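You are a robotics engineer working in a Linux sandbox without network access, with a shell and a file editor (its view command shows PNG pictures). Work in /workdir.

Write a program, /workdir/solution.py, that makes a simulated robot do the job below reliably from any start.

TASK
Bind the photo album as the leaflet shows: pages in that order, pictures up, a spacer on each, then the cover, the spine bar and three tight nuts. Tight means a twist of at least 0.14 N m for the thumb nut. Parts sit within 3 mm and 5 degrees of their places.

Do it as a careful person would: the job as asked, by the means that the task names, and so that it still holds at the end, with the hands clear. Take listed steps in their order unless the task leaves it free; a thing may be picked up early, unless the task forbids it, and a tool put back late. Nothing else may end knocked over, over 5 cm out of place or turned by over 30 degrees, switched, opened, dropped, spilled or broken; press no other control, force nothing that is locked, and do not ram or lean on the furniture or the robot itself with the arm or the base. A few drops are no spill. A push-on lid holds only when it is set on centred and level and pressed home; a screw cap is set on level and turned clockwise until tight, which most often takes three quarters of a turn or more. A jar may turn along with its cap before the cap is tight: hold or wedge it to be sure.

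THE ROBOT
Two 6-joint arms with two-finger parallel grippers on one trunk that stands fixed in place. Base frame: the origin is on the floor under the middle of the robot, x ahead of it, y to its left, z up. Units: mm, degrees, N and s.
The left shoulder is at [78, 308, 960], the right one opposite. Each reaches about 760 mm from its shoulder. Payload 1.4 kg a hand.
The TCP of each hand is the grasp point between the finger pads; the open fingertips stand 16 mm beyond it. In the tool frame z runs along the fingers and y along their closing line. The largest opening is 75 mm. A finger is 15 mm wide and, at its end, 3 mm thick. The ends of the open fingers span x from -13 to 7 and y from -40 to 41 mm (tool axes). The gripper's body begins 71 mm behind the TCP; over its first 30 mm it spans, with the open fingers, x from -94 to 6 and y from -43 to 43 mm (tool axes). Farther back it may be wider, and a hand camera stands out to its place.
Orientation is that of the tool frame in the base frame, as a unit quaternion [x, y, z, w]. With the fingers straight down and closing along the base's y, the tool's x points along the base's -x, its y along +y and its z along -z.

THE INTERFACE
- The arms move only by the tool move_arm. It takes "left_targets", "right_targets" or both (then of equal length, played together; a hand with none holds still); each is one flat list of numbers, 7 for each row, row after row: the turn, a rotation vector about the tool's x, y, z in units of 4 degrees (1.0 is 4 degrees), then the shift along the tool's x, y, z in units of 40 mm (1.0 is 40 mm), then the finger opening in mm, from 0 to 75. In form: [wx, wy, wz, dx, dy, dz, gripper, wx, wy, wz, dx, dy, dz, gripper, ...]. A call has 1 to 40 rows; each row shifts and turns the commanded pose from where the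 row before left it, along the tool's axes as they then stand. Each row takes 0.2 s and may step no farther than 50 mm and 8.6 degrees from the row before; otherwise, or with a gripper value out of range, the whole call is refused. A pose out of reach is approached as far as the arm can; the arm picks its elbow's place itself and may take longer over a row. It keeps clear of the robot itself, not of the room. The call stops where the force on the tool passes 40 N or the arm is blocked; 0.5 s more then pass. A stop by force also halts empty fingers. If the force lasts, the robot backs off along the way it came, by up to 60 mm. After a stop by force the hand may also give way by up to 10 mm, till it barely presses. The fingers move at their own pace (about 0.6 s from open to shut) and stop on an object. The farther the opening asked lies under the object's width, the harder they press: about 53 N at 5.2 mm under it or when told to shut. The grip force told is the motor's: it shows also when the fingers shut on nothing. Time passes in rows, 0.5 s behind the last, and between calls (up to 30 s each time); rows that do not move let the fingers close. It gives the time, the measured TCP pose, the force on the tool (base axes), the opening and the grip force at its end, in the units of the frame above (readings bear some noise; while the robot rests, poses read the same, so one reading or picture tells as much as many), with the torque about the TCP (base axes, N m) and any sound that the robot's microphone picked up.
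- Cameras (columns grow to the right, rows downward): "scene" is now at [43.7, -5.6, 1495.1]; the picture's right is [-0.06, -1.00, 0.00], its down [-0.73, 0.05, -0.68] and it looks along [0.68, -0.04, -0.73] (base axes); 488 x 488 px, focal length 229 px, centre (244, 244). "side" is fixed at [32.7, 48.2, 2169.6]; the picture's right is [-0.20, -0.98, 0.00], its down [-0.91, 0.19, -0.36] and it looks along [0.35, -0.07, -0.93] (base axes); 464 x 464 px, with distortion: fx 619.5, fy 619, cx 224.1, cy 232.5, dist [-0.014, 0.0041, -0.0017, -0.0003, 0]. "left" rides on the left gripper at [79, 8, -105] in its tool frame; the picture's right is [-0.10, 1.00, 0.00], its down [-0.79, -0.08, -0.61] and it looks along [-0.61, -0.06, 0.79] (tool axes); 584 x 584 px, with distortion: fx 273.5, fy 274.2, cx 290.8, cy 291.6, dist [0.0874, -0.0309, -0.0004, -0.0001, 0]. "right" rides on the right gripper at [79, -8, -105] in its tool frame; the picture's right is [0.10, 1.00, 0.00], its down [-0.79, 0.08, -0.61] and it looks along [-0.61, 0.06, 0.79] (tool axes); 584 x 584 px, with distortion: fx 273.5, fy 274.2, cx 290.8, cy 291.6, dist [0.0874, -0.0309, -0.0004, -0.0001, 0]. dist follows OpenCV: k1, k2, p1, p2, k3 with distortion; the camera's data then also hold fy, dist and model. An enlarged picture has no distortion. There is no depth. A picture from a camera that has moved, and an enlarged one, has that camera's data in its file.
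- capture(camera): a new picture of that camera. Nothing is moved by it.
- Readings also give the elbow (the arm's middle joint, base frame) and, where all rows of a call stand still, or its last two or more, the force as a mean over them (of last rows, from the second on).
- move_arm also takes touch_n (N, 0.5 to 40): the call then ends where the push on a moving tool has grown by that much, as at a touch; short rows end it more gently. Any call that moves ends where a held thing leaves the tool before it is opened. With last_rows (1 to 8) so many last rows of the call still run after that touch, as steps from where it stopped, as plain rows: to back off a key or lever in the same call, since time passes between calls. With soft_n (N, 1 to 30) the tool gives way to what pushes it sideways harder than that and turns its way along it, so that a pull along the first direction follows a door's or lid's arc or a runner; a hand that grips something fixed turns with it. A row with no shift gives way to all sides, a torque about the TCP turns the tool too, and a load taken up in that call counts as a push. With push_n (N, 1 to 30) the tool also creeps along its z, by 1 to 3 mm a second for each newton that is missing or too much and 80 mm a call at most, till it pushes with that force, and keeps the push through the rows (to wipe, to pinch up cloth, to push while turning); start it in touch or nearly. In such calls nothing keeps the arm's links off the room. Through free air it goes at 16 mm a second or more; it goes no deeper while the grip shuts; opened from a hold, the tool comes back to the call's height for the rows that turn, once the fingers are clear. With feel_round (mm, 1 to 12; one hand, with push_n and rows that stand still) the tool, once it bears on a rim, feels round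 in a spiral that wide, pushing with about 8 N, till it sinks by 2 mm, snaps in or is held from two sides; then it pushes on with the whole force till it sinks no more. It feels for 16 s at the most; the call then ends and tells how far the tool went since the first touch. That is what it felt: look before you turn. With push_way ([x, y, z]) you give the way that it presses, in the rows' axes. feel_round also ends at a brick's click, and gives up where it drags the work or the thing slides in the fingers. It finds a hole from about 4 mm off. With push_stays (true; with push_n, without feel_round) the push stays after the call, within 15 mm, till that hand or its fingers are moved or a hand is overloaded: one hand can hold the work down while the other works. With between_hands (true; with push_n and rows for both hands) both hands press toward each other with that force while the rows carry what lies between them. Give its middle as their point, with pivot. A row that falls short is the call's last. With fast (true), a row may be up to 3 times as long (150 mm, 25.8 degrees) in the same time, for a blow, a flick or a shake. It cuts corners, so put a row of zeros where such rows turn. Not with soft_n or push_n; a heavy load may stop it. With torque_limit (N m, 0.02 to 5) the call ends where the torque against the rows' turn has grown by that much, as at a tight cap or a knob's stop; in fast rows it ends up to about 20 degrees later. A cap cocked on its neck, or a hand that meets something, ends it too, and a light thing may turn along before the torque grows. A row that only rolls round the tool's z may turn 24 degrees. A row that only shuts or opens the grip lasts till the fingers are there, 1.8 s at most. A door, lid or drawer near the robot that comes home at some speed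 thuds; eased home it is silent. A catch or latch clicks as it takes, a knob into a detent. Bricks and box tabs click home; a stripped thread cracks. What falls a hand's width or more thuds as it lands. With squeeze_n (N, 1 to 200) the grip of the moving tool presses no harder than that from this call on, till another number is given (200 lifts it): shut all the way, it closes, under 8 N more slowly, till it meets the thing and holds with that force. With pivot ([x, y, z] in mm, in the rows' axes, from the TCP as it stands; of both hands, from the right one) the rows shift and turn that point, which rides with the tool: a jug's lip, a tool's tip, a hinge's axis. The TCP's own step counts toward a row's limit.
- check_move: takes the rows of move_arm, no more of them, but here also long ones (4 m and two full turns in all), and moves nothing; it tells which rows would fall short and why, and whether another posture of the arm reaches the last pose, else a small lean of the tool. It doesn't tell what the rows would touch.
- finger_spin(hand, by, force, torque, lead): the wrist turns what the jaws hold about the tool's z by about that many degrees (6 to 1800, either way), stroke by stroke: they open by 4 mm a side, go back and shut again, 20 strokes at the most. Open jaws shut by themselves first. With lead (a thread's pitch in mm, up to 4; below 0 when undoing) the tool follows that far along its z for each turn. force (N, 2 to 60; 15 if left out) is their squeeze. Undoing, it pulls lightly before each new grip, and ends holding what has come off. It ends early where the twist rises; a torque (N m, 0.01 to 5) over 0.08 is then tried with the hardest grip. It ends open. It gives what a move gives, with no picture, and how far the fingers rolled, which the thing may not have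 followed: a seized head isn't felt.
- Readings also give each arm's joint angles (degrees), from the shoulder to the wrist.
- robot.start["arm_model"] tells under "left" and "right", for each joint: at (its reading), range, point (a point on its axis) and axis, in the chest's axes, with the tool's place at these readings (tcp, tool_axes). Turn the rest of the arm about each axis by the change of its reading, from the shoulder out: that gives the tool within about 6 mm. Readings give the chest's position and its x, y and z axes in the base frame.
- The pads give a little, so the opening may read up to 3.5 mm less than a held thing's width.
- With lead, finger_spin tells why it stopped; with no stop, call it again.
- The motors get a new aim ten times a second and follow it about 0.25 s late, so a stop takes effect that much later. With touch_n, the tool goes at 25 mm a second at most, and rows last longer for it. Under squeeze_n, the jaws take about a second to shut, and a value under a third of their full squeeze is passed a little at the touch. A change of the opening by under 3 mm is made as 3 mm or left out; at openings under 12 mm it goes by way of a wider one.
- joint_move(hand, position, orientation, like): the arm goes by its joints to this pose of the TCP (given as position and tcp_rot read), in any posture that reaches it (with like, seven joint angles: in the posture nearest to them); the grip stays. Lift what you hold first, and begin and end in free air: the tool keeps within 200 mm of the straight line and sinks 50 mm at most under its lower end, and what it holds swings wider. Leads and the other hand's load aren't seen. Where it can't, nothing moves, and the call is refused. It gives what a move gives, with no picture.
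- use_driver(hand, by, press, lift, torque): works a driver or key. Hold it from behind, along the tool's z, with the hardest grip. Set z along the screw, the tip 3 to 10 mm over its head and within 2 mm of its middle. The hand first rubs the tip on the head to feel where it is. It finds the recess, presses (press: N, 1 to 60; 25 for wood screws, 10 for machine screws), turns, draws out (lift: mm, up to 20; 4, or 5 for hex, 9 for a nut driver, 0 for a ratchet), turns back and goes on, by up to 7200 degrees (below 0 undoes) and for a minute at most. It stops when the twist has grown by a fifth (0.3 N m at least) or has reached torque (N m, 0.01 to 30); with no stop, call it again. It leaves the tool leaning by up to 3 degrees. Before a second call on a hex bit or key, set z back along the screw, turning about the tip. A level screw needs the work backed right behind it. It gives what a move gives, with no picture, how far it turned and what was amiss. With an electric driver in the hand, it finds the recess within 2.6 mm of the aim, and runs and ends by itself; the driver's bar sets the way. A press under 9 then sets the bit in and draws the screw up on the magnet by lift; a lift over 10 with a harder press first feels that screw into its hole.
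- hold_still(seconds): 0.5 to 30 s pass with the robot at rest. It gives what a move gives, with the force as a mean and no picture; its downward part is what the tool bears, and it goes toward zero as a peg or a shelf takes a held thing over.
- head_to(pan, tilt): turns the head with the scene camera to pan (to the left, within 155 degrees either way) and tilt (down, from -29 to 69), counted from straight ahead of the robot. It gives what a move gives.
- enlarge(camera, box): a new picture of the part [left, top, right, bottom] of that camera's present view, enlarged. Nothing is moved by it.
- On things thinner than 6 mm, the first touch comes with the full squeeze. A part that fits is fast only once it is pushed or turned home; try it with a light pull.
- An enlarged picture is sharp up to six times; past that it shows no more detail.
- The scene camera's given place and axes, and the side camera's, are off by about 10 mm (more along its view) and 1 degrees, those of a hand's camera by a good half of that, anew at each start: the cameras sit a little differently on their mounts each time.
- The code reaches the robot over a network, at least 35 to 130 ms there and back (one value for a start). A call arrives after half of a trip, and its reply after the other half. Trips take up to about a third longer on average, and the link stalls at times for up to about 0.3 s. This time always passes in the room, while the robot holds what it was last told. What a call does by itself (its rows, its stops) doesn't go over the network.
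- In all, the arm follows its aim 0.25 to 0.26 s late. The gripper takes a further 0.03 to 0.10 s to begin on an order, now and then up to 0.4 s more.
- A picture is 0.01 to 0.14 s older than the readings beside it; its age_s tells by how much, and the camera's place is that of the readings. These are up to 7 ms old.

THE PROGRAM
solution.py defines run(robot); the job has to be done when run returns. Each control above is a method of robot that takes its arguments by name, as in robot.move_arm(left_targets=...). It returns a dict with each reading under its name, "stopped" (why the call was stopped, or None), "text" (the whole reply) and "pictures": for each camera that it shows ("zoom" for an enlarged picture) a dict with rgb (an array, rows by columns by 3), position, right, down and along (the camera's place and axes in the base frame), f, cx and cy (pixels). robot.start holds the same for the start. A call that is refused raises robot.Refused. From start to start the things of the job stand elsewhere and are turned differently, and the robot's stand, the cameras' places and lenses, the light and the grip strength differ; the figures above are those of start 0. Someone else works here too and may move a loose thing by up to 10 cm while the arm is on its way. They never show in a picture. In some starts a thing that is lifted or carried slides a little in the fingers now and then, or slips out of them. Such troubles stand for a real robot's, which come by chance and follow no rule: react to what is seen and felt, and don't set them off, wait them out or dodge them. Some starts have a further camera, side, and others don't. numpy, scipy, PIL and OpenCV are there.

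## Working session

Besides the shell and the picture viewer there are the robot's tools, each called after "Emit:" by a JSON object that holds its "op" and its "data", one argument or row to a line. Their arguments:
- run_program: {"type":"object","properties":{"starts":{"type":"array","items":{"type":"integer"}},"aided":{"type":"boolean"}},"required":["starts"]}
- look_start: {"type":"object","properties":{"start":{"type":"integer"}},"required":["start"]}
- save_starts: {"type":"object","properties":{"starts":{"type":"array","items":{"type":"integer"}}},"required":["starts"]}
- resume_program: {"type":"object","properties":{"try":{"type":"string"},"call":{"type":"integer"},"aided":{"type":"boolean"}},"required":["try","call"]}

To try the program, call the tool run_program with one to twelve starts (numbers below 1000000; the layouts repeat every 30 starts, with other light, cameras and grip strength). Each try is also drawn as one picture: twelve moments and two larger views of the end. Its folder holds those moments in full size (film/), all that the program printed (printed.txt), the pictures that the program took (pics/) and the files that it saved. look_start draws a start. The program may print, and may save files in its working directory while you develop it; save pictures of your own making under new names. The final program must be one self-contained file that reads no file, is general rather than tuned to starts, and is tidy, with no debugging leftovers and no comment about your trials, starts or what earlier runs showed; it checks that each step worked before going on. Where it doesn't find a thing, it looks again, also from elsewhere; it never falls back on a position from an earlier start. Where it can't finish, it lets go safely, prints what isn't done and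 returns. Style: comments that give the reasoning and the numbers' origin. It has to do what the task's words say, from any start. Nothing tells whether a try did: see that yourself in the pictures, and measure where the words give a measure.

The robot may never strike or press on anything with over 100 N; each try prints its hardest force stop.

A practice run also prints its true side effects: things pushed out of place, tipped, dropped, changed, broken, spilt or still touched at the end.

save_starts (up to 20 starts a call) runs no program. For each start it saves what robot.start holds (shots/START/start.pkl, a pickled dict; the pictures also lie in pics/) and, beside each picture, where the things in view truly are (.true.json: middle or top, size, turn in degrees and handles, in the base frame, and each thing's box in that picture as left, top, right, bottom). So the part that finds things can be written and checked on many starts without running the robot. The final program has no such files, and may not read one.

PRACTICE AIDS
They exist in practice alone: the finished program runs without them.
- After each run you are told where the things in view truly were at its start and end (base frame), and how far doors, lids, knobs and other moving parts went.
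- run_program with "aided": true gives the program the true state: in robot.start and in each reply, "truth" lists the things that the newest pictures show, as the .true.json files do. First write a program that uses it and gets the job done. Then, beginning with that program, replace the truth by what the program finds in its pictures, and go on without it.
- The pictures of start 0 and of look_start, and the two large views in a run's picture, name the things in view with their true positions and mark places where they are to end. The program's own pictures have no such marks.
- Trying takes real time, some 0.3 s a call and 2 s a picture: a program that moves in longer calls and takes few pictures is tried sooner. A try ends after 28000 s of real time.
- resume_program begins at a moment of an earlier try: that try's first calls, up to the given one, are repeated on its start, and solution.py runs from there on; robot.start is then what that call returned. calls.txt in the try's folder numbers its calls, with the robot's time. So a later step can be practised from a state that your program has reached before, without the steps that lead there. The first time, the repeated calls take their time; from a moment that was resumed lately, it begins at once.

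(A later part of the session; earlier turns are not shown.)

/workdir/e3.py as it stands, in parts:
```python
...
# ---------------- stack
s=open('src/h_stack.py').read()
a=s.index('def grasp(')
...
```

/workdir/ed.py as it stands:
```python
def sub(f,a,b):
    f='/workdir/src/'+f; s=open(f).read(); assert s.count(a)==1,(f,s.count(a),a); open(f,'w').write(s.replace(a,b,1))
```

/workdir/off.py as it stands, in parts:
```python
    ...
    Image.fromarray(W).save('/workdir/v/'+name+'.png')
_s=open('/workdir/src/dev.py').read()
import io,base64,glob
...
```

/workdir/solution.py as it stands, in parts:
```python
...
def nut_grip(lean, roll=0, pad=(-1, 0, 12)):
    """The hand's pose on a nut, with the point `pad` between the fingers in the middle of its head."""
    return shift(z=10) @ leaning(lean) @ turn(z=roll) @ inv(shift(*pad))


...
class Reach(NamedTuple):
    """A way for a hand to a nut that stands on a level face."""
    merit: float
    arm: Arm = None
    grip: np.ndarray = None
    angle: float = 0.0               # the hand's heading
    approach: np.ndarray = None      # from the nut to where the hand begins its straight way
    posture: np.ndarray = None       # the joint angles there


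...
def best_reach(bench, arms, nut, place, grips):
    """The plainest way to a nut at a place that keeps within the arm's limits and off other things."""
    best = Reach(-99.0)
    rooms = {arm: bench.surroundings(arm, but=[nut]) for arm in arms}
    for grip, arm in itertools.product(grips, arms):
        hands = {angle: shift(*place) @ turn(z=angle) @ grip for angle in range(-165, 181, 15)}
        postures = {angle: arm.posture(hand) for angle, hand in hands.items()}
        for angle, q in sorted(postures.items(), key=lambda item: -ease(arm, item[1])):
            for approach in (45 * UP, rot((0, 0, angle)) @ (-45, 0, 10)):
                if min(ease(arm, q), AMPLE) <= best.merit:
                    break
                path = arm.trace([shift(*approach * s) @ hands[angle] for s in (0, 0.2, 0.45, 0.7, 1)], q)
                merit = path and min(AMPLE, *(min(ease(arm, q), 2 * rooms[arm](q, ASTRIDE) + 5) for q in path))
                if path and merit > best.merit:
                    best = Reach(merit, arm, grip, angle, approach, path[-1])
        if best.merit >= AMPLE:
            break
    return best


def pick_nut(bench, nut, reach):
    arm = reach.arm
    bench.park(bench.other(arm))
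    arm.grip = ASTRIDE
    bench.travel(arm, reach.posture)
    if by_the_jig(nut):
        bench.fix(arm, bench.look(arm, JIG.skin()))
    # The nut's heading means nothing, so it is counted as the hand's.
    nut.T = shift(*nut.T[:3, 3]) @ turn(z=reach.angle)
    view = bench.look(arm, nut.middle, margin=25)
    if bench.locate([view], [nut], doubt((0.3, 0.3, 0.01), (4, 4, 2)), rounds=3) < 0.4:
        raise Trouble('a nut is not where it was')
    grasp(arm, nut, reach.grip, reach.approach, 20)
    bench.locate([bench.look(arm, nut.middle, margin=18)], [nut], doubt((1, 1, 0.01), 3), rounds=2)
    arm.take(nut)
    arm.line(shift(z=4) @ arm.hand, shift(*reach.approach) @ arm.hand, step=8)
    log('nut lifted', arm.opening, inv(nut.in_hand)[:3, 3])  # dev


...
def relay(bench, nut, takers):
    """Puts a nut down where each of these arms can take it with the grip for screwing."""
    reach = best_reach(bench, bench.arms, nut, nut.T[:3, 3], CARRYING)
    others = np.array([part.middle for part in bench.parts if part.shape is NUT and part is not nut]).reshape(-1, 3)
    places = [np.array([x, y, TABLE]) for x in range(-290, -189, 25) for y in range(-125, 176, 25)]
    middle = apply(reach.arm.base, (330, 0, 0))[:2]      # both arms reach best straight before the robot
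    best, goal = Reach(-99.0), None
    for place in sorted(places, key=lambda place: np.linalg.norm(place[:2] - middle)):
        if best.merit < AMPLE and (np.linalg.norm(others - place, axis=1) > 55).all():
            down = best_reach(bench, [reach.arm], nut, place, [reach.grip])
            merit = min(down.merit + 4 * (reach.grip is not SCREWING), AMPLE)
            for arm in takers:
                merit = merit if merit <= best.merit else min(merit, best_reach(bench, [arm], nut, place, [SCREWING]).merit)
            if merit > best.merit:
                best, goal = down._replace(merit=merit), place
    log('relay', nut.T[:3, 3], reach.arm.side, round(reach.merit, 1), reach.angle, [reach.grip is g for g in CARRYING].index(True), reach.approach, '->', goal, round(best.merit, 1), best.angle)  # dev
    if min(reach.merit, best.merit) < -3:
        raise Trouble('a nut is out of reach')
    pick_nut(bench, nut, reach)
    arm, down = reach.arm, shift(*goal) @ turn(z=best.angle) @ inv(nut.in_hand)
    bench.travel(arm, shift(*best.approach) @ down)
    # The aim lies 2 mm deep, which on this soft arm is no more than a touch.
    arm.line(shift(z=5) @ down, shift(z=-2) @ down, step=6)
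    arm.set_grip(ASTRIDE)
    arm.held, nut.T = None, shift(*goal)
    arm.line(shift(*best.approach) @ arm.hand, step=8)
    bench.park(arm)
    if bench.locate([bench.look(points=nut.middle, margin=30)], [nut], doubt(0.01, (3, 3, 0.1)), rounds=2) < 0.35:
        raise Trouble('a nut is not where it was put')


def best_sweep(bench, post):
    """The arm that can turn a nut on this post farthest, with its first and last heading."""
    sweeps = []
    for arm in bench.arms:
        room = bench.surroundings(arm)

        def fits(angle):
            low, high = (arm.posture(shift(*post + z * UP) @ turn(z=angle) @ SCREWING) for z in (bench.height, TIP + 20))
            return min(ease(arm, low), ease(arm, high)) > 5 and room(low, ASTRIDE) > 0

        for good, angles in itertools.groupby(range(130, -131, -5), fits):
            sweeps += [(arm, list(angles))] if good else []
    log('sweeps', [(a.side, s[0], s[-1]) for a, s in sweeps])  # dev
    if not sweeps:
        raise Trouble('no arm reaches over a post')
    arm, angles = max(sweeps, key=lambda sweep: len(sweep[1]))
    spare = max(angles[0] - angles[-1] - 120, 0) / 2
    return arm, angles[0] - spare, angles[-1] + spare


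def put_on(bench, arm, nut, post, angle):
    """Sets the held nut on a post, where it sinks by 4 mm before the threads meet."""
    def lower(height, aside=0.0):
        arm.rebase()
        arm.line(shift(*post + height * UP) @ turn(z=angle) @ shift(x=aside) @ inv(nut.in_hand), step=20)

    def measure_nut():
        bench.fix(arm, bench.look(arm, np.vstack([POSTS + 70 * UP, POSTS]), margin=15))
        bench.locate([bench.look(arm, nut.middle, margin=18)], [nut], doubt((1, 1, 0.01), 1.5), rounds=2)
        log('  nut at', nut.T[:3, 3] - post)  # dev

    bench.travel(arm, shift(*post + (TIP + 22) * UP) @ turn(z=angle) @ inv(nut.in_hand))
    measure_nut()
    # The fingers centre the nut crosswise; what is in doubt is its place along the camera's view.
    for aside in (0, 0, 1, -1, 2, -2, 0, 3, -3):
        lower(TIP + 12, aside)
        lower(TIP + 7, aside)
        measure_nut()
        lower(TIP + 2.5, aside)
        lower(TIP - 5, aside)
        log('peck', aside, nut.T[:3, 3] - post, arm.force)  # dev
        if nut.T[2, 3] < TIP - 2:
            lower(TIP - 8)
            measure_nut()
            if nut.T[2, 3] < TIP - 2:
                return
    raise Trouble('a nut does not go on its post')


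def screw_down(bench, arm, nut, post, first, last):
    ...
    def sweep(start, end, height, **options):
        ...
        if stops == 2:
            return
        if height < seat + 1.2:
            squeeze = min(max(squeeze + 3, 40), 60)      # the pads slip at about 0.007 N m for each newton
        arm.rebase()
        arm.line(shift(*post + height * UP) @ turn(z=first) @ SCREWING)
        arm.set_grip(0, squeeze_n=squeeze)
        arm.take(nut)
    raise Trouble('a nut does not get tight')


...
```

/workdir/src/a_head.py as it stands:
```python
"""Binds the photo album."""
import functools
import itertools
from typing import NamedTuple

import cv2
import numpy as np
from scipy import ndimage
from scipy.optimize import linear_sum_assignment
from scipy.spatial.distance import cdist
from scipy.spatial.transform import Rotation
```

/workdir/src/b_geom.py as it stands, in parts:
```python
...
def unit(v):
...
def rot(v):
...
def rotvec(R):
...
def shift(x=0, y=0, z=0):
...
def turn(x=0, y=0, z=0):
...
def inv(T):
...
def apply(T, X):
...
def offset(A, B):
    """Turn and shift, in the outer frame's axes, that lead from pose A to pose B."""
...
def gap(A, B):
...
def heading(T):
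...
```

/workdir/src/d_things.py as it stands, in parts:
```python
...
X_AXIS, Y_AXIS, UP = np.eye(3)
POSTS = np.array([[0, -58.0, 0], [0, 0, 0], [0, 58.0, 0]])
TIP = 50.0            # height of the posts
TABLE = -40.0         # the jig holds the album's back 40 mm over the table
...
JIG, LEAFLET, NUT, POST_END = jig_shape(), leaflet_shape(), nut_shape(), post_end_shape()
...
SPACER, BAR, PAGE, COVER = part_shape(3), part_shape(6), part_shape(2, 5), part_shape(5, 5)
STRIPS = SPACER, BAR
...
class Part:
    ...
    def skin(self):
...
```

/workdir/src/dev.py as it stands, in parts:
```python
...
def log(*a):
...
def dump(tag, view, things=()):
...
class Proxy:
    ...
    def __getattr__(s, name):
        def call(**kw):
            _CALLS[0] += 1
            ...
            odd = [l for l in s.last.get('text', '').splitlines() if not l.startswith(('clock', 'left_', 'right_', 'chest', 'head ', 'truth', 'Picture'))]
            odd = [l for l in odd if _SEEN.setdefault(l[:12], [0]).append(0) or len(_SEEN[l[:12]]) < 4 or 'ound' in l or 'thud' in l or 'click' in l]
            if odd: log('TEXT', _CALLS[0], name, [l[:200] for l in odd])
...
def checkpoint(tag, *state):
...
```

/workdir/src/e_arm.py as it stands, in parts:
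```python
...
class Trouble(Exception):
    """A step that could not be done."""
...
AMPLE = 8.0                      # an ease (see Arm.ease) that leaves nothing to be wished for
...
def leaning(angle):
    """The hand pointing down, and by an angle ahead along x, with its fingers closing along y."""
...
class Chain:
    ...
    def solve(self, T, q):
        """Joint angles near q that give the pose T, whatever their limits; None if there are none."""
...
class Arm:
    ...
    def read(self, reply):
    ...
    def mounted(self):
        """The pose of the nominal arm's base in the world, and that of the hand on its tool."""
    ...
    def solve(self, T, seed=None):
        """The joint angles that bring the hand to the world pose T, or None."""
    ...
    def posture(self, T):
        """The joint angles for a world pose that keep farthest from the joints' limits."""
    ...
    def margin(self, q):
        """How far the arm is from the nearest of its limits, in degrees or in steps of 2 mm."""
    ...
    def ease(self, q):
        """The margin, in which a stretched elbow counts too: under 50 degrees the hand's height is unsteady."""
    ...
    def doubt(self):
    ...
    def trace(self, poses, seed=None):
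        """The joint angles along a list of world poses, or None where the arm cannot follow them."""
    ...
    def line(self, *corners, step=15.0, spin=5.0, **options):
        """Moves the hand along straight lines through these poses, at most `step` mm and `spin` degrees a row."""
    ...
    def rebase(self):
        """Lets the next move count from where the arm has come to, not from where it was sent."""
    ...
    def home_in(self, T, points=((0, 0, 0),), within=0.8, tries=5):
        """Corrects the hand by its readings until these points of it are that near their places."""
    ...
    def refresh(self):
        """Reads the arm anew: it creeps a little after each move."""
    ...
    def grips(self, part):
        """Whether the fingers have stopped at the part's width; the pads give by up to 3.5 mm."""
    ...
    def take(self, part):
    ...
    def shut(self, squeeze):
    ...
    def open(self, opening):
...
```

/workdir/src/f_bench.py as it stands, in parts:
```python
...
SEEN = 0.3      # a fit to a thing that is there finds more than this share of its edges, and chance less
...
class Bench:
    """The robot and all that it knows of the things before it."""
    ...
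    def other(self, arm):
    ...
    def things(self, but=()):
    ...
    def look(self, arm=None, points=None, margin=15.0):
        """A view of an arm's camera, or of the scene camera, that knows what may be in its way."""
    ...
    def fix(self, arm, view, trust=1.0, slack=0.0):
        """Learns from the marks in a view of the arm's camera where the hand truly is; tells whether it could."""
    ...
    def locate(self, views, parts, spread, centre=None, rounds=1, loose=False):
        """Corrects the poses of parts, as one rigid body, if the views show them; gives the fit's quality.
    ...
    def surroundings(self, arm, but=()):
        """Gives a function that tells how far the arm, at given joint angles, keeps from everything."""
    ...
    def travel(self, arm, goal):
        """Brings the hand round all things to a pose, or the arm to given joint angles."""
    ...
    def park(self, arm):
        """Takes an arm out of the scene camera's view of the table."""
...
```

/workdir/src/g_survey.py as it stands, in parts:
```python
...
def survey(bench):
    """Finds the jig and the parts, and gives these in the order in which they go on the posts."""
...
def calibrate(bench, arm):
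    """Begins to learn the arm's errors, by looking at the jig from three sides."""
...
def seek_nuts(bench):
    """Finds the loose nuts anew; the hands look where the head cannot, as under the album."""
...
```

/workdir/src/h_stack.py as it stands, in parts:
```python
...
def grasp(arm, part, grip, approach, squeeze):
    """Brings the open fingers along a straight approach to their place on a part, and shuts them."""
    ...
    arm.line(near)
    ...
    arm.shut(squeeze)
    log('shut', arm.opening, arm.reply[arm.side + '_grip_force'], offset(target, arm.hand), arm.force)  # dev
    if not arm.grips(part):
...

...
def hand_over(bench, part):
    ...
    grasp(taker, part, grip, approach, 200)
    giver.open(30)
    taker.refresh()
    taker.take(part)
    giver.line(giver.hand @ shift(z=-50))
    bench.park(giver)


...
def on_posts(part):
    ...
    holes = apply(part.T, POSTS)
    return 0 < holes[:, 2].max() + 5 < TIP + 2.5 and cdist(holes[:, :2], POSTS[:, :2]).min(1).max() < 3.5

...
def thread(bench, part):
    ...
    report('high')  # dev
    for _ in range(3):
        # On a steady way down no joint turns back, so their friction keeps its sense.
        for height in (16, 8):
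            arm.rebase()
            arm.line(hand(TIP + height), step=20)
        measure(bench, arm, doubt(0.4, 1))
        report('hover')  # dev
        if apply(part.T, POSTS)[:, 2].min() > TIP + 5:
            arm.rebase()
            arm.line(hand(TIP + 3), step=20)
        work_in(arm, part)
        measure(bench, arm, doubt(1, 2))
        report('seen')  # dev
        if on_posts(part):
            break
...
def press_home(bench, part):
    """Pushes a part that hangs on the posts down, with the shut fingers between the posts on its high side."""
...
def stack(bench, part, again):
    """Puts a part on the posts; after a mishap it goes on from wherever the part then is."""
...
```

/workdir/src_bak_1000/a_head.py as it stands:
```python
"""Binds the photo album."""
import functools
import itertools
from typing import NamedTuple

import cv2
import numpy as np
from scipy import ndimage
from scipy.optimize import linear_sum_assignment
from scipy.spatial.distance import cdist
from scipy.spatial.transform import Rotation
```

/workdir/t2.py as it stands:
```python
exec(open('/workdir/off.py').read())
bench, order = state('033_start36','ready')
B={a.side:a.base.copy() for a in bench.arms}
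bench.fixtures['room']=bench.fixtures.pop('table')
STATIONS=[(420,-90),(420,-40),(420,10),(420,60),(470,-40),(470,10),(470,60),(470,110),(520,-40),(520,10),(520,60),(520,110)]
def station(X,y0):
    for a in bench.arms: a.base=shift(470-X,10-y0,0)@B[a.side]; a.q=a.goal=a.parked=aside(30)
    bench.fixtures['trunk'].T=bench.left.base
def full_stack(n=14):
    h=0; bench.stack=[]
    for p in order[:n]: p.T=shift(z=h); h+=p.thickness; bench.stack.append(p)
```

```bash
cd /workdir && grep -h STOPPED runs/033*/log.txt runs/03[012]*/log.txt | cut -c1-90 | sed 's/row [0-9]*/row N/' | sort | uniq -c; cat > e4.py <<'EOF'
from ed import sub
sub('h_stack.py', "return 0 < holes[:, 2].max() + 5 < TIP + 2.5 and", "return -5 < holes[:, 2].max() < TIP - 2.5 and")
sub('h_stack.py', '''    giver.open(30)
    taker.refresh()
    taker.take(part)
''', '''    taker.take(part)
    giver.open(30)
    taker.refresh()
''')
sub('h_stack.py', '''    for _ in range(3):
        part.T = shift(z=bench.height)
        view = bench.look(points=part.skin, margin=25)
        if bench.locate([view], [part], doubt((2, 2, 0.4), (0.4, 0.4, 4)), centre=part.T[:3, 3], rounds=2, loose=True) < 0.4:
            part.T = part.home
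            raise Trouble(f'the {part.name} is not on the posts')
        log('placed', part.name, apply(part.T, POSTS)[:, 2] - bench.height)  # dev
        # From above, heights are measured within 4 mm; a part jams only with one end 10 mm high or more.
        if apply(part.T, POSTS)[:, 2].max() < bench.height + 6:
            part.T = shift(z=bench.height)
            return bench.stack.append(part)
        press_home(bench, part)
    raise Trouble(f'the {part.name} hangs on the posts')
''', '''    for margin in (25, 40, 15):
        part.T = shift(z=bench.height)
        view = bench.look(points=part.skin, margin=margin)
        if bench.locate([view], [part], doubt((2, 2, 0.4), (0.4, 0.4, 4)), centre=part.T[:3, 3], rounds=2, loose=True) > 0.4:
            log('placed', part.name, apply(part.T, POSTS)[:, 2] - bench.height)  # dev
            # From above, heights are measured within 4 mm; a part jams only with one end 10 mm high or more.
            if apply(part.T, POSTS)[:, 2].max() < bench.height + 6:
                part.T = shift(z=bench.height)
                return bench.stack.append(part)
            press_home(bench, part)
    part.T = part.home
    raise Trouble(f'the {part.name} does not lie on the stack')
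''')
EOF
python e4.py
cat > src/i_nuts.py <<'EOF'
# ---------------------------------------------------------------- the nuts
# No hand can stand upright over the posts, so it leans and goes round the nut, stroke by stroke.

def nut_grip(lean, roll=0, pad=(-1, 0, 12)):
    """The hand's pose on a nut, with the point `pad` between the fingers in the middle of its head."""
    return shift(z=10) @ leaning(lean) @ turn(z=roll) @ inv(shift(*pad))


# At this lean the fingers' far edge is upright and clears the other nuts; their tips stay 4 mm over the bar.
SCREWING = nut_grip(40, pad=(-0.5, 0, 13))
# With the camera on top, the fingertips reach under the album's fore-edge; a roll spares the wrist.
CARRYING = [SCREWING, nut_grip(20), nut_grip(0), nut_grip(0, 180), nut_grip(20, 180), nut_grip(30, 180),
            *(nut_grip(lean, roll, (3, 0, 14)) for lean in (30, 37) for roll in (180, 165, 195, 150, 210))]
ASTRIDE = 30.0      # the opening that leaves 5 mm on either side of a nut
PITCH = 1.0         # a nut meets the thread 4 mm under the post's tip and is home six turns later
TWIST = 0.2         # N m; 0.14 are asked for, and the rest allows for the joints' friction


class Reach(NamedTuple):
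    """A way for a hand to a nut that stands on a level face."""
    merit: float
    arm: Arm = None
    grip: np.ndarray = None
    angle: float = 0.0               # the hand's heading
    approach: np.ndarray = None      # from the nut to where the hand begins its straight way
    posture: np.ndarray = None       # the joint angles there


def best_reach(bench, arms, nut, place, grips):
    """The plainest way to a nut at a place that keeps within the arm's limits and off other things."""
    best = Reach(-99.0)
    rooms = {arm: bench.surroundings(arm, but=[nut]) for arm in arms}
    for grip, arm in itertools.product(grips, arms):
        hands = {angle: shift(*place) @ turn(z=angle) @ grip for angle in range(-165, 181, 15)}
        postures = {angle: arm.posture(hand) for angle, hand in hands.items()}
        for angle, q in sorted(postures.items(), key=lambda item: -arm.ease(item[1])):
            for approach in (45 * UP, rot((0, 0, angle)) @ (-45, 0, 10)):
                if min(arm.ease(q), AMPLE) <= best.merit:
                    break
                path = arm.trace([shift(*approach * s) @ hands[angle] for s in (0, 0.2, 0.45, 0.7, 1)], q)
                merit = path and min(AMPLE, *(min(arm.ease(q), 2 * rooms[arm](q, ASTRIDE) + 5) for q in path))
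                if path and merit > best.merit:
                    best = Reach(merit, arm, grip, angle, approach, path[-1])
        if best.merit >= AMPLE:
            break
    return best


def by_the_jig(nut):
    x, y, _ = nut.T[:3, 3]
    return -175 < x < 60 and abs(y) < 135


def see_nut(bench, arm, nut, spread, loose=False):
    """Measures a nut at the fingers in an enlarged picture."""
    if bench.locate([bench.look(arm, nut.middle, margin=25 if loose else 18)], [nut], spread, rounds=2, loose=loose) < 0.4:
        raise Trouble('a nut is not where it should be')


def pick_nut(bench, nut, reach):
    arm = reach.arm
    arm.grip = ASTRIDE
    bench.travel(arm, reach.posture)
    if by_the_jig(nut):
        bench.fix(arm, bench.look(arm, JIG.skin()))
    # The nut's heading means nothing, so it is counted as the hand's.
    nut.T = shift(*nut.T[:3, 3]) @ turn(z=reach.angle)
    see_nut(bench, arm, nut, doubt((0.3, 0.3, 0.01), (4, 4, 2)), loose=True)
    grasp(arm, nut, reach.grip, reach.approach, 20)
    bench.locate([bench.look(arm, nut.middle, margin=18)], [nut], doubt((1, 1, 0.01), 3), rounds=2)
    arm.take(nut)
    arm.line(shift(z=4) @ arm.hand, shift(*reach.approach) @ arm.hand, step=8)
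    log('nut lifted', arm.opening, inv(nut.in_hand)[:3, 3])  # dev


def relay(bench, nut, takers):
    """Puts a nut down where each of these arms can take it with the grip for screwing."""
    reach = best_reach(bench, bench.arms, nut, nut.T[:3, 3], CARRYING)
    if reach.merit < -3:
        raise Trouble('a nut is out of reach')
    others = np.array([other.middle for other in bench.loose_nuts if other is not nut]).reshape(-1, 3)
    places = [np.array([x, y, TABLE]) for x in range(-290, -189, 25) for y in range(-125, 176, 25)]
    middle = apply(reach.arm.base, (330, 0, 0))[:2]      # both arms reach best straight before the robot
    best, goal = Reach(-99.0), None
    for place in sorted(places, key=lambda place: np.linalg.norm(place[:2] - middle)):
        if best.merit < AMPLE and (np.linalg.norm(others - place, axis=1) > 55).all():
            down = best_reach(bench, [reach.arm], nut, place, [reach.grip])
            merit = min(down.merit + 4 * (reach.grip is not SCREWING), AMPLE)
            for arm in takers:
                merit = merit if merit <= best.merit else min(merit, best_reach(bench, [arm], nut, place, [SCREWING]).merit)
            if merit > best.merit:
                best, goal = down._replace(merit=merit), place
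    log('relay', nut.T[:3, 3], reach.arm.side, round(reach.merit, 1), reach.angle, [reach.grip is g for g in CARRYING].index(True), reach.approach, '->', goal, round(best.merit, 1), best.angle)  # dev
    if best.merit < -3:
        raise Trouble('there is no place to put a nut down')
    pick_nut(bench, nut, reach)
    arm, down = reach.arm, shift(*goal) @ turn(z=best.angle) @ inv(nut.in_hand)
    bench.travel(arm, shift(*best.approach) @ down)
    # The aim lies 2 mm deep, which on this soft arm is no more than a touch.
    arm.line(shift(z=5) @ down, shift(z=-2) @ down, step=6)
    arm.open(ASTRIDE)
    nut.T = shift(*goal)
    arm.line(shift(*best.approach) @ arm.hand, step=8)
    bench.park(arm)
    if bench.locate([bench.look(points=nut.middle, margin=30)], [nut], doubt(0.01, (3, 3, 0.1)), rounds=2) < 0.35:
        raise Trouble('a nut is not where it was put')


def clear_nuts(bench):
    """Finds the nuts, and moves those that stand by the jig out of the way of the hand and the pages."""
    seek_nuts(bench)
    for nut in filter(by_the_jig, bench.loose_nuts):
        relay(bench, nut, bench.arms)


def fetch_nut(bench, arm):
    """Picks up the loose nut that an arm reaches best; one that it reaches badly is first brought nearer."""
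    reach, nut = max(((best_reach(bench, [arm], nut, nut.T[:3, 3], [SCREWING]), nut) for nut in bench.loose_nuts),
                     key=lambda item: item[0].merit)
    log('fetch nut', arm.side, nut.T[:3, 3], round(reach.merit, 1), reach.angle)  # dev
    if reach.merit < 5:
        relay(bench, nut, [arm])
        reach = best_reach(bench, [arm], nut, nut.T[:3, 3], [SCREWING])
    pick_nut(bench, nut, reach)


def best_sweep(bench, post):
    """The arm that can turn a nut on this post farthest, with its first and last heading."""
    sweeps = []
    for arm in bench.arms:
        room = bench.surroundings(arm, but=[nut for nut in bench.parts if nut.shape is NUT and gap(nut.T, shift(*post))[0] < 65])

        def fits(angle):
            low, high = (arm.posture(shift(*post + z * UP) @ turn(z=angle) @ SCREWING) for z in (bench.height, TIP + 10))
            return min(arm.ease(low), arm.ease(high)) > 5 and room(low, ASTRIDE) > 0

        for good, angles in itertools.groupby(range(130, -131, -5), fits):
            sweeps += [(arm, list(angles))] if good else []
    log('sweeps', [(a.side, s[0], s[-1]) for a, s in sweeps])  # dev
    arm, angles = max(sweeps, key=lambda sweep: len(sweep[1]), default=(None, []))
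    if len(angles) < 6:
        raise Trouble('no arm reaches over a post')
    spare = max(angles[0] - angles[-1] - 140, 0) / 2
    return arm, angles[0] - spare, angles[-1] + spare


def fix_on_posts(bench, arm):
    """Tells the hand's place by the posts' ends; from half way through a sweep its camera sees all three."""
    view = bench.look(arm, np.vstack([POSTS + 35 * UP, POSTS + 60 * UP]), margin=15)
    if not bench.fix(arm, view, slack=doubt(0.15, 1.5)):
        raise Trouble(f'the {arm.side} camera does not make out the posts')


def put_on(bench, arm, post, angle):
    """Sets the held nut on a post, where it sinks by 4 mm before the threads meet."""
    nut = arm.held

    def over(height, ahead=0.0, twist=0.0):
        return shift(*post + (TIP + height) * UP) @ turn(z=angle) @ shift(x=ahead) @ turn(z=twist) @ inv(nut.in_hand)

    def measure_nut(loose=False):
        fix_on_posts(bench, arm)
        see_nut(bench, arm, nut, doubt((1, 1, 0.01), 1.5), loose)
        log('  nut at', rot((0, 0, -angle)) @ (nut.T[:3, 3] - post), rotvec(rot((0, 0, -angle)) @ nut.T[:3, :3]))  # dev

    bench.travel(arm, over(22))
    measure_nut(loose=True)
    # The fingers centre the nut crosswise; what is in doubt is its place along the camera's view.
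    for ahead in (0, 0, 1, -1, 2, -2):
        for height in (12, 7):
            arm.rebase()
            arm.line(over(height, ahead), step=20)
        measure_nut()
        for height in (2.5, -5):
            arm.rebase()
            arm.line(over(height, ahead), step=20)
        log('peck', ahead, rot((0, 0, -angle)) @ (nut.T[:3, 3] - post), arm.force)  # dev
        # A twist back and forth under a light push lets the nut slide down the chamfer.
        arm.line(over(-7, ahead, 7), over(-8, ahead), step=20)
        measure_nut()
        if nut.T[2, 3] < TIP - 2.5 and np.linalg.norm(nut.T[:2, 3] - post[:2]) < 2.5:
            return
        arm.line(shift(z=14) @ arm.hand, step=7)
    raise Trouble('a nut does not go on its post')


def come_to(bench, arm, nut, angle):
    """Brings the open fingers down round a nut that is on its post."""
    arm.grip, nut.T = ASTRIDE, shift(*nut.T[:3, 3]) @ turn(z=angle)
    bench.travel(arm, shift(z=30) @ nut.T @ SCREWING)
    fix_on_posts(bench, arm)
    see_nut(bench, arm, nut, doubt(0.01, (1, 1, 2)))
    arm.line(nut.T @ SCREWING, step=8)


def go_round(arm, base, angle, **options):
    """Carries the hand to a heading, round the upright axis of a nut whose base is at this point."""
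    grip = inv(arm.held.in_hand) if arm.held else SCREWING
    start = heading(arm.hand @ inv(grip))
    angles = np.linspace(start, angle, int(abs(angle - start) / 7.8) + 2)[1:]
    return arm.line(*(shift(*base) @ turn(z=a) @ grip for a in angles), step=40, spin=7.9, **options)


def take_hold(bench, arm, nut, angle, look):
    """Swings the open fingers back to a heading and grips the nut on its post anew."""
    go_round(arm, nut.T[:3, 3], angle)
    nut.T = shift(*nut.T[:3, 3]) @ turn(z=angle)
    for attempt in range(3):
        if look or attempt:
            see_nut(bench, arm, nut, doubt(0.01, (1, 1, 1.5)))
        arm.home_in(nut.T @ SCREWING, within=1.0, tries=2)
        log('  hold', offset(nut.T @ SCREWING, arm.hand)[3:])  # dev
        # The pads slip at about 0.007 N m for each newton: gently while the nut should run free, then firmly.
        arm.shut(20 if nut.turns < 5.2 else 45 if nut.turns < 7 else 200)
        if arm.grips(nut):
            return arm.take(nut)
        log('  MISGRIP', arm.opening)  # dev
        arm.open(ASTRIDE)
    raise Trouble('a nut cannot be gripped on its post')


def screw_down(bench, arm, nut, first, last):
    """Turns a nut clockwise, stroke by stroke, until it has twice withstood the twist and is seen to be home."""
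    stops = 0
    for stroke in range(int(10 * 360 / (first - last))):
        if not arm.held:
            take_hold(bench, arm, nut, first, look=stroke % 4 == 1)
        base, begin = nut.T[:3, 3].copy(), heading(nut.T)
        # The hand bears down a little, so that the thread takes and the album isn't lifted.
        stops = stops + 1 if go_round(arm, base - 2 * UP, last, torque_limit=TWIST) else 0
        turns = (begin - heading(nut.T)) / 360
        nut.turns += turns
        log('stroke', stroke, 'stops', stops, 'turned', round(turns * 360), round(nut.turns, 2), base, arm.force, arm.torque, arm.opening, arm.reply[arm.side + '_grip_force'])  # dev
        arm.open(ASTRIDE)
        nut.T = shift(*base - turns * PITCH * UP)
        if stops >= 2:
            go_round(arm, nut.T[:3, 3], (first + last) / 2)
            fix_on_posts(bench, arm)
            see_nut(bench, arm, nut, doubt(0.01, 1.5))
            log('  nut at', nut.T[:3, 3])  # dev
            if nut.T[2, 3] < bench.height + 0.5:
                return
    raise Trouble('a nut does not get tight')


def fasten(bench, k, again):
    """Screws a nut tight on the post with the number k; one that is there already is tightened."""
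    post, nut = POSTS[k], bench.mounted.get(k)
    arm, first, last = best_sweep(bench, post)
    middle = (first + last) / 2
    log('fasten', k, arm.side, first, last)  # dev
    if nut and again:
        nut.T = shift(*post + (bench.height + max(5 - nut.turns * PITCH, -1)) * UP)
        if bench.locate([bench.look(points=nut.middle, margin=30)], [nut], doubt(0.01, (1, 1, 2)), rounds=2) < SEEN:
            nut = bench.mounted.pop(k) and None
    if nut:
        come_to(bench, arm, nut, middle)
    else:
        bench.marks[k] = Part('post', POST_END, shift(*post + bench.height * UP))
        if again or not bench.loose_nuts:
            seek_nuts(bench)
        fetch_nut(bench, arm)
        put_on(bench, arm, post, middle)
        nut = bench.mounted[k] = arm.held
    bench.marks.pop(k, None)
    screw_down(bench, arm, nut, first, last)
    # A tight nut has pressed the stack together by about 1 mm.
    bench.marks[k], nut.T = nut, shift(*post + (bench.height - 1) * UP)
    arm.line(shift(z=30) @ arm.hand, step=8)
    bench.park(arm)

EOF
cat > src/j_run.py <<'EOF'
# ---------------------------------------------------------------- the job

def back_off(bench, arm):
    """Draws a hand out from among the things: a load straight up, and empty fingers the way they came."""
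    if not arm.held:
        arm.open(max(arm.opening, 26 if arm.opening < 10 else ASTRIDE))
    clearance, way = bench.surroundings(arm), UP if arm.held else -arm.hand[:3, 2]
    for _ in range(8):
        farther = shift(*20 * way) @ arm.hand
        if clearance(arm.goal) > 20 or arm.margin(arm.solve(farther)) < 1:
            break
        arm.line(farther, step=8)


def lay_down(bench, arm):
    """Lays what a hand holds on a free part of the table, as flat as the arm allows."""
    part, clearance = arm.held, bench.surroundings(arm)
    grip = inv(part.in_hand)
    level_axis = unit(np.cross(UP, grip[:3, 2]))
    for tilt, x, y, angle in itertools.product((0, 25, 45), (-240, -290, -190), range(-150, 301, 75), range(-180, 180, 30)):
        T = turn(z=angle) @ turn(*tilt * level_axis)
        T = shift(x, y) @ shift(*-apply(T, part.shape.skin()).mean(0) * (1, 1, 0)) @ T
        lowest = apply(T, np.vstack([part.shape.skin(), apply(grip, (4, 0, 16))]))[:, 2].min()
        hand = shift(z=TABLE + 4 - lowest) @ T @ grip
        q = arm.posture(hand)
        if arm.margin(q) > 3 and clearance(q) > 0 and arm.trace([shift(z=40) @ hand], q):
            bench.travel(arm, arm.solve(shift(z=40) @ hand, q))
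            arm.line(shift(z=-4) @ hand, step=8)
            break
    arm.open(arm.opening + 10)
    back_off(bench, arm)


def withdraw(bench, keep=()):
    """After a mishap: draws the hands clear and parks them; a hand with a part of a shape to keep only backs off."""
    for arm in sorted(bench.arms, key=lambda arm: arm.held is not None):
        if arm.held in bench.mounted.values():
            arm.held = None
        if abs(arm.goal - arm.parked).max() > 1 or arm.held:
            back_off(bench, arm)
        if arm.held and arm.held.shape not in keep:
            lay_down(bench, arm)
        if not arm.held:
            bench.park(arm)


def persist(bench, step):
    """Does step(again); after a mishap the hands draw back and it is taken up again, three times at most."""
    for attempt in range(4):
        try:
            if attempt:
                withdraw(bench, keep=(PAGE, COVER, *STRIPS))
            return step(attempt > 0)
        except Trouble as trouble:
            log('TROUBLE', traceback.format_exc())  # dev
            dump('trouble', bench.look())  # dev
            if attempt == 3:
                raise
            print(f'Trying again: {trouble}.')


def bind(bench, to_do):
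    """Does the job, and strikes from the list what is done."""
    order = survey(bench)
    to_do[:1] = [f'{part.name} ({k + 1} of {len(order)} parts)' for k, part in enumerate(order)]
    for arm in bench.arms:
        persist(bench, lambda again: calibrate(bench, arm))
    checkpoint('ready', bench, order)  # dev
    try:
        persist(bench, lambda again: clear_nuts(bench))
    except Trouble as trouble:
        print(f'Going on, though {trouble}.')
        withdraw(bench)
    checkpoint('p0', bench, order)  # dev
    for part in order:
        log('=== PART', len(bench.stack), part.name, 'clock', bench.left.reply['clock'], 'call', _CALLS[0])  # dev
        persist(bench, functools.partial(stack, bench, part))
        checkpoint('p%d' % len(bench.stack), bench, order)  # dev
        to_do.pop(0)
    # As each nut presses the stack together further, the first two are tried once more at the end.
    for k in (0, 1, 2, 0, 1):
        log('=== NUT', k, 'clock', bench.left.reply['clock'], 'call', _CALLS[0])  # dev
        persist(bench, functools.partial(fasten, bench, k))
        checkpoint('n%d' % (6 - len(to_do)), bench, order)  # dev
        to_do.pop(0)
    dump('end', bench.look(points=JIG.skin(), margin=30), [p.thing for p in bench.mounted.values()])  # dev


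def run(robot):
    bench = Bench(robot)
    to_do = ['all parts', 'right nut', 'middle nut', 'left nut', 'last check of the right nut', 'last check of the middle nut']
    try:
        bind(bench, to_do)
        print('The album is bound.')
    except Trouble as trouble:
        print(f'Giving up, as {trouble}. Not done: {", ".join(to_do)}.')
        if bench.fixtures:
            with contextlib.suppress(Trouble):
                withdraw(bench)
EOF
sed -i 's/^import functools/import contextlib\nimport functools/' src/a_head.py
cat > src/x2.py <<'EOF'
_run = run
def run(robot):
    robot = Proxy(robot)
    try:
        _run(robot); log('DONE', 'call', _CALLS[0], 'real', round(time.time() - _T0))
    except Exception:
        log('CRASH', traceback.format_exc()); builtins.print('CRASH')
EOF
python - <<'EOF'
s=open('/workdir/src/dev.py').read()
s=s.replace("odd = [l for l in odd if _SEEN","odd = [l for l in odd if not any(w in l for w in ('times;', 'taken', 'joints allow'))]\n            odd = [l for l in odd if _SEEN")
open('/workdir/src/dev.py','w').write(s)
EOF
grep -h TEXT runs/033_start36/log.txt | cut -c1-220 | awk '{ $2=""; print }' | sort | uniq -c | sort -rn | head -20
```

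```text
      1 STOPPED left stopped in row N (left hand): the torque grew by the amount asked; the comma
      3 STOPPED left stopped in row N (left hand): the torque grew by the amount asked; the comman
      1 STOPPED right stopped in row N (right hand): the arm was blocked; the commanded pose is no
      3 STOPPED right stopped in row N (right hand): the torque grew by the amount asked; the comm
      2 TEXT  enlarge ['7.05 times; it has an f, cx and cy of its own']
      2 TEXT  enlarge ['7.04 times; it has an f, cx and cy of its own']
      2 TEXT  enlarge ['7.02 times; it has an f, cx and cy of its own']
      2 TEXT  enlarge ['7.01 times; it has an f, cx and cy of its own']
      2 TEXT  enlarge ['7.00 times; it has an f, cx and cy of its own']
      2 TEXT  enlarge ['6.99 times; it has an f, cx and cy of its own']
      2 TEXT  enlarge ['6.03 times; it has an f, cx and cy of its own']
      2 TEXT  enlarge ['6.02 times; it has an f, cx and cy of its own']
      2 TEXT  enlarge ['6.01 times; it has an f, cx and cy of its own']
      2 TEXT  enlarge ['4.49 times; it has an f, cx and cy of its own']
      2 TEXT  enlarge ['4.32 times; it has an f, cx and cy of its own']
      2 TEXT  enlarge ['3.39 times; it has an f, cx and cy of its own']
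      2 TEXT  enlarge ['3.38 times; it has an f, cx and cy of its own']
      2 TEXT  enlarge ['3.37 times; it has an f, cx and cy of its own']
      2 TEXT  enlarge ['2.43 times; it has an f, cx and cy of its own']
      2 TEXT  enlarge ['2.20 times; it has an f, cx and cy of its own']
      2 TEXT  enlarge ['2.19 times; it has an f, cx and cy of its own']
      2 TEXT  enlarge ['2.18 times; it has an f, cx and cy of its own']
      2 TEXT  enlarge ['2.12 times; it has an f, cx and cy of its own']
      2 TEXT  enlarge ['2.00 times; it has an f, cx and cy of its own']
```

```bash
cd /workdir && python - <<'EOF'
from ed import sub
sub('i_nuts.py', '''def best_sweep(bench, post):''', '''def best_sweep(bench, post, nut):''')
sub('i_nuts.py', '''        room = bench.surroundings(arm, but=[nut for nut in bench.parts if nut.shape is NUT and gap(nut.T, shift(*post))[0] < 65])
''', '''        room = bench.surroundings(arm, but=[nut])
''')
sub('i_nuts.py', "best_sweep(bench, post)\n    middle", "best_sweep(bench, post, nut)\n    middle")
sub('i_nuts.py', '''            nut = bench.mounted.pop(k) and None
    if nut:
''', '''            del bench.mounted[k]
    if k in bench.mounted:
''')
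sub('j_run.py', '''    # As each nut presses the stack together further, the first two are tried once more at the end.
    for k in (0, 1, 2, 0, 1):''', '''    # As each nut presses the stack together further, all are tried once more at the end.
    for k in (0, 1, 2, 0, 1, 2):''')
sub('j_run.py', "'n%d' % (6 - len(to_do))", "'n%d' % (7 - len(to_do))")
sub('j_run.py', '''    to_do = ['all parts', 'right nut', 'middle nut', 'left nut', 'last check of the right nut', 'last check of the middle nut']
''', '''    to_do = ['all parts', *(f'{what} the {which} nut' for what in ('screwing on', 'checking') for which in ('right', 'middle', 'left'))]
''')
sub('j_run.py', '''    except Trouble as trouble:
        print(f'Giving up''', '''    except (Trouble, robot.Refused) as trouble:
        print(f'Giving up''')
EOF
python build.py x2.py && python -m pyflakes solution.py 2>&1 | head -20; python - <<'EOF'
exec(open('/workdir/t2.py').read())
for p in bench.parts: p.home=p.T; p.turns=0
full_stack()
for st in STATIONS:
    station(*st); print(st)
    bench.parts=[p for p in bench.parts if p.shape is not NUT]
    for post in POSTS:
        arm,f,l=best_sweep(bench,post,None)
        m=(f+l)/2
        print('     ->',arm.side,f,l,[round(arm.ease(arm.posture(shift(*post+z*UP)@turn(z=m)@SCREWING))) for z in (40,72)])
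        bench.parts.append(Part('nut',NUT,shift(*post+40*UP)))
    for post,nut in zip(POSTS,bench.parts[-3:]):
        log_=log; log=lambda *a:None
        arm,f,l=best_sweep(bench,post,nut); log=log_
        print('  again',arm.side,f,l)
EOF
```

```text
python3.13: No module named pyflakes
(420, -90)
sweeps [('left', -15, -75), ('right', 115, -75)]
     -> right 90.0 -50.0 [25, 24]
sweeps [('left', 10, -95), ('right', 120, -65)]
     -> right 97.5 -42.5 [24, 23]
sweeps [('left', 30, -105), ('right', 115, -50)]
     -> right 102.5 -37.5 [22, 21]
  again right 90.0 -50.0
  again right 97.5 -42.5
  again right 102.5 -37.5
(420, -40)
sweeps [('left', 5, -95), ('right', 120, -70)]
     -> right 95.0 -45.0 [24, 23]
sweeps [('left', 25, -105), ('right', 120, -55)]
     -> right 102.5 -37.5 [22, 21]
sweeps [('left', 45, -115), ('right', 110, -35)]
     -> left 35.0 -105.0 [20, 20]
  again right 95.0 -45.0
  again right 102.5 -37.5
  again left 35.0 -105.0
(420, 10)
sweeps [('left', 25, -105), ('right', 120, -55)]
     -> right 102.5 -37.5 [22, 21]
sweeps [('left', 45, -110), ('right', 110, -40)]
     -> left 37.5 -102.5 [20, 19]
sweeps [('left', 60, -115), ('right', 105, -20)]
     -> left 42.5 -97.5 [22, 22]
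  again right 102.5 -37.5
  again left 37.5 -102.5
  again left 42.5 -97.5
(420, 60)
sweeps [('left', 40, -110), ('right', 115, -40)]
     -> right 107.5 -32.5 [20, 19]
sweeps [('left', 60, -115), ('right', 105, -25)]
     -> left 42.5 -97.5 [22, 21]
sweeps [('left', 70, -115), ('right', 90, 0)]
     -> left 47.5 -92.5 [24, 23]
  again right 107.5 -32.5
  again left 42.5 -97.5
  again left 47.5 -92.5
(470, -40)
sweeps [('left', -10, -70), ('right', 100, -55)]
     -> right 92.5 -47.5 [20, 20]
sweeps [('left', 15, -85), ('right', 100, -40)]
     -> right 100.0 -40.0 [18, 18]
sweeps [('left', 30, -95), ('right', 90, -25)]
     -> left 30.0 -95.0 [17, 16]
  again right 92.5 -47.5
  again right 100.0 -40.0
  again left 30.0 -95.0
(470, 10)
sweeps [('left', 10, -85), ('right', 100, -45)]
     -> right 97.5 -42.5 [19, 18]
sweeps [('left', 30, -90), ('right', 95, -25)]
     -> left 30.0 -90.0 [16, 16]
sweeps [('left', 45, -100), ('right', 80, -5)]
     -> left 42.5 -97.5 [19, 18]
  again right 97.5 -42.5
  again left 30.0 -90.0
  again left 42.5 -97.5
(470, 60)
sweeps [('left', 25, -90), ('right', 95, -30)]
     -> right 95.0 -30.0 [17, 16]
sweeps [('left', 45, -95), ('right', 85, -10)]
     -> left 45.0 -95.0 [19, 18]
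sweeps [('left', 60, -100), ('right', 65, 20)]
     -> left 50.0 -90.0 [21, 20]
  again right 95.0 -30.0
  again left 45.0 -95.0
  again left 50.0 -90.0
(470, 110)
sweeps [('left', 40, -95), ('right', 85, -10)]
     -> left 40.0 -95.0 [18, 18]
sweeps [('left', 55, -100), ('right', 70, 15)]
     -> left 47.5 -92.5 [20, 20]
sweeps [('left', 70, -100)]
     -> left 55.0 -85.0 [22, 21]
  again left 40.0 -95.0
  again left 47.5 -92.5
  again left 55.0 -85.0
(520, -40)
sweeps [('right', 85, -40)]
     -> right 85.0 -40.0 [17, 16]
sweeps [('left', -10, -55), ('right', 80, -25)]
     -> right 80.0 -25.0 [14, 13]
sweeps [('left', 15, -70), ('right', 70, -5)]
     -> left 15.0 -70.0 [12, 12]
  again right 85.0 -40.0
  again right 80.0 -25.0
  again left 15.0 -70.0
(520, 10)
sweeps [('left', -15, -50), ('right', 80, -25)]
     -> right 80.0 -25.0 [15, 14]
sweeps [('left', 10, -70), ('right', 70, -10)]
     -> left 10.0 -70.0 [12, 11]
sweeps [('left', 30, -80), ('right', 50, 20)]
     -> left 30.0 -80.0 [15, 14]
  again right 80.0 -25.0
  again left 10.0 -70.0
  again left 30.0 -80.0
(520, 60)
sweeps [('left', 10, -70), ('right', 70, -10)]
     -> left 10.0 -70.0 [12, 11]
sweeps [('left', 30, -75), ('right', 55, 15)]
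     -> left 30.0 -75.0 [14, 14]
sweeps [('left', 40, -80)]
     -> left 40.0 -80.0 [17, 16]
  again left 10.0 -70.0
  again left 30.0 -75.0
  again left 40.0 -80.0
(520, 110)
sweeps [('left', 25, -75), ('right', 60, 10)]
     -> left 25.0 -75.0 [14, 13]
sweeps [('left', 40, -80)]
     -> left 40.0 -80.0 [16, 16]
sweeps [('left', 55, -80)]
     -> left 55.0 -80.0 [18, 17]
  again left 25.0 -75.0
  again left 40.0 -80.0
  again left 55.0 -80.0
```

```bash
cd /workdir && cat > chk.py <<'EOF'
import ast, builtins, symtable, sys, re
src=open('/workdir/solution.py').read()
top=symtable.symtable(src,'s','exec')
G={s.get_name() for s in top.get_symbols() if s.is_assigned() or s.is_imported() or s.is_namespace()}
used=set()
def walk(t):
    for s in t.get_symbols():
        if s.is_referenced() and (s.is_global() or t is top):
            used.add(s.get_name())
            if s.get_name() not in G and not hasattr(builtins,s.get_name()): print('UNDEFINED',s.get_name(),'in',t.get_name())
    for c in t.get_children(): walk(c)
walk(top)
print('unused', sorted(G-used))
tree=ast.parse(src)
attrs={n.attr for n in ast.walk(tree) if isinstance(n,ast.Attribute)}
meths={f.name for c in ast.walk(tree) if isinstance(c,ast.ClassDef) for f in c.body if isinstance(f,ast.FunctionDef)}
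print('unused methods', sorted(m for m in meths-attrs if not m.startswith('__')))
own={n.attr for n in ast.walk(tree) if isinstance(n,ast.Attribute) and isinstance(n.ctx,ast.Store)}|meths|{t.target.id for c in ast.walk(tree) if isinstance(c,ast.ClassDef) for t in c.body if isinstance(t,ast.AnnAssign)}
for n in ast.walk(tree):
    if isinstance(n,ast.Attribute) and isinstance(n.value,ast.Name) and n.value.id in('arm','bench','part','nut','giver','taker','left','right','way','reach') and n.attr not in own: print('ATTR?',n.value.id,n.attr,n.lineno)
print('longest', sorted(((len(l),i+1) for i,l in enumerate(src.splitlines()) if not l.rstrip().endswith('# dev')),reverse=True)[:5])
EOF
python chk.py; grep -n "set_grip\|\.bound" solution.py
```

```text
UNDEFINED RESUME in restore
unused ['os', 'presence', 'restore']
unused methods ['colours', 'on_level', 'persistent_id', 'persistent_load']
longest [(275, 1880), (154, 1888), (149, 1890), (139, 1895), (138, 1244)]
```

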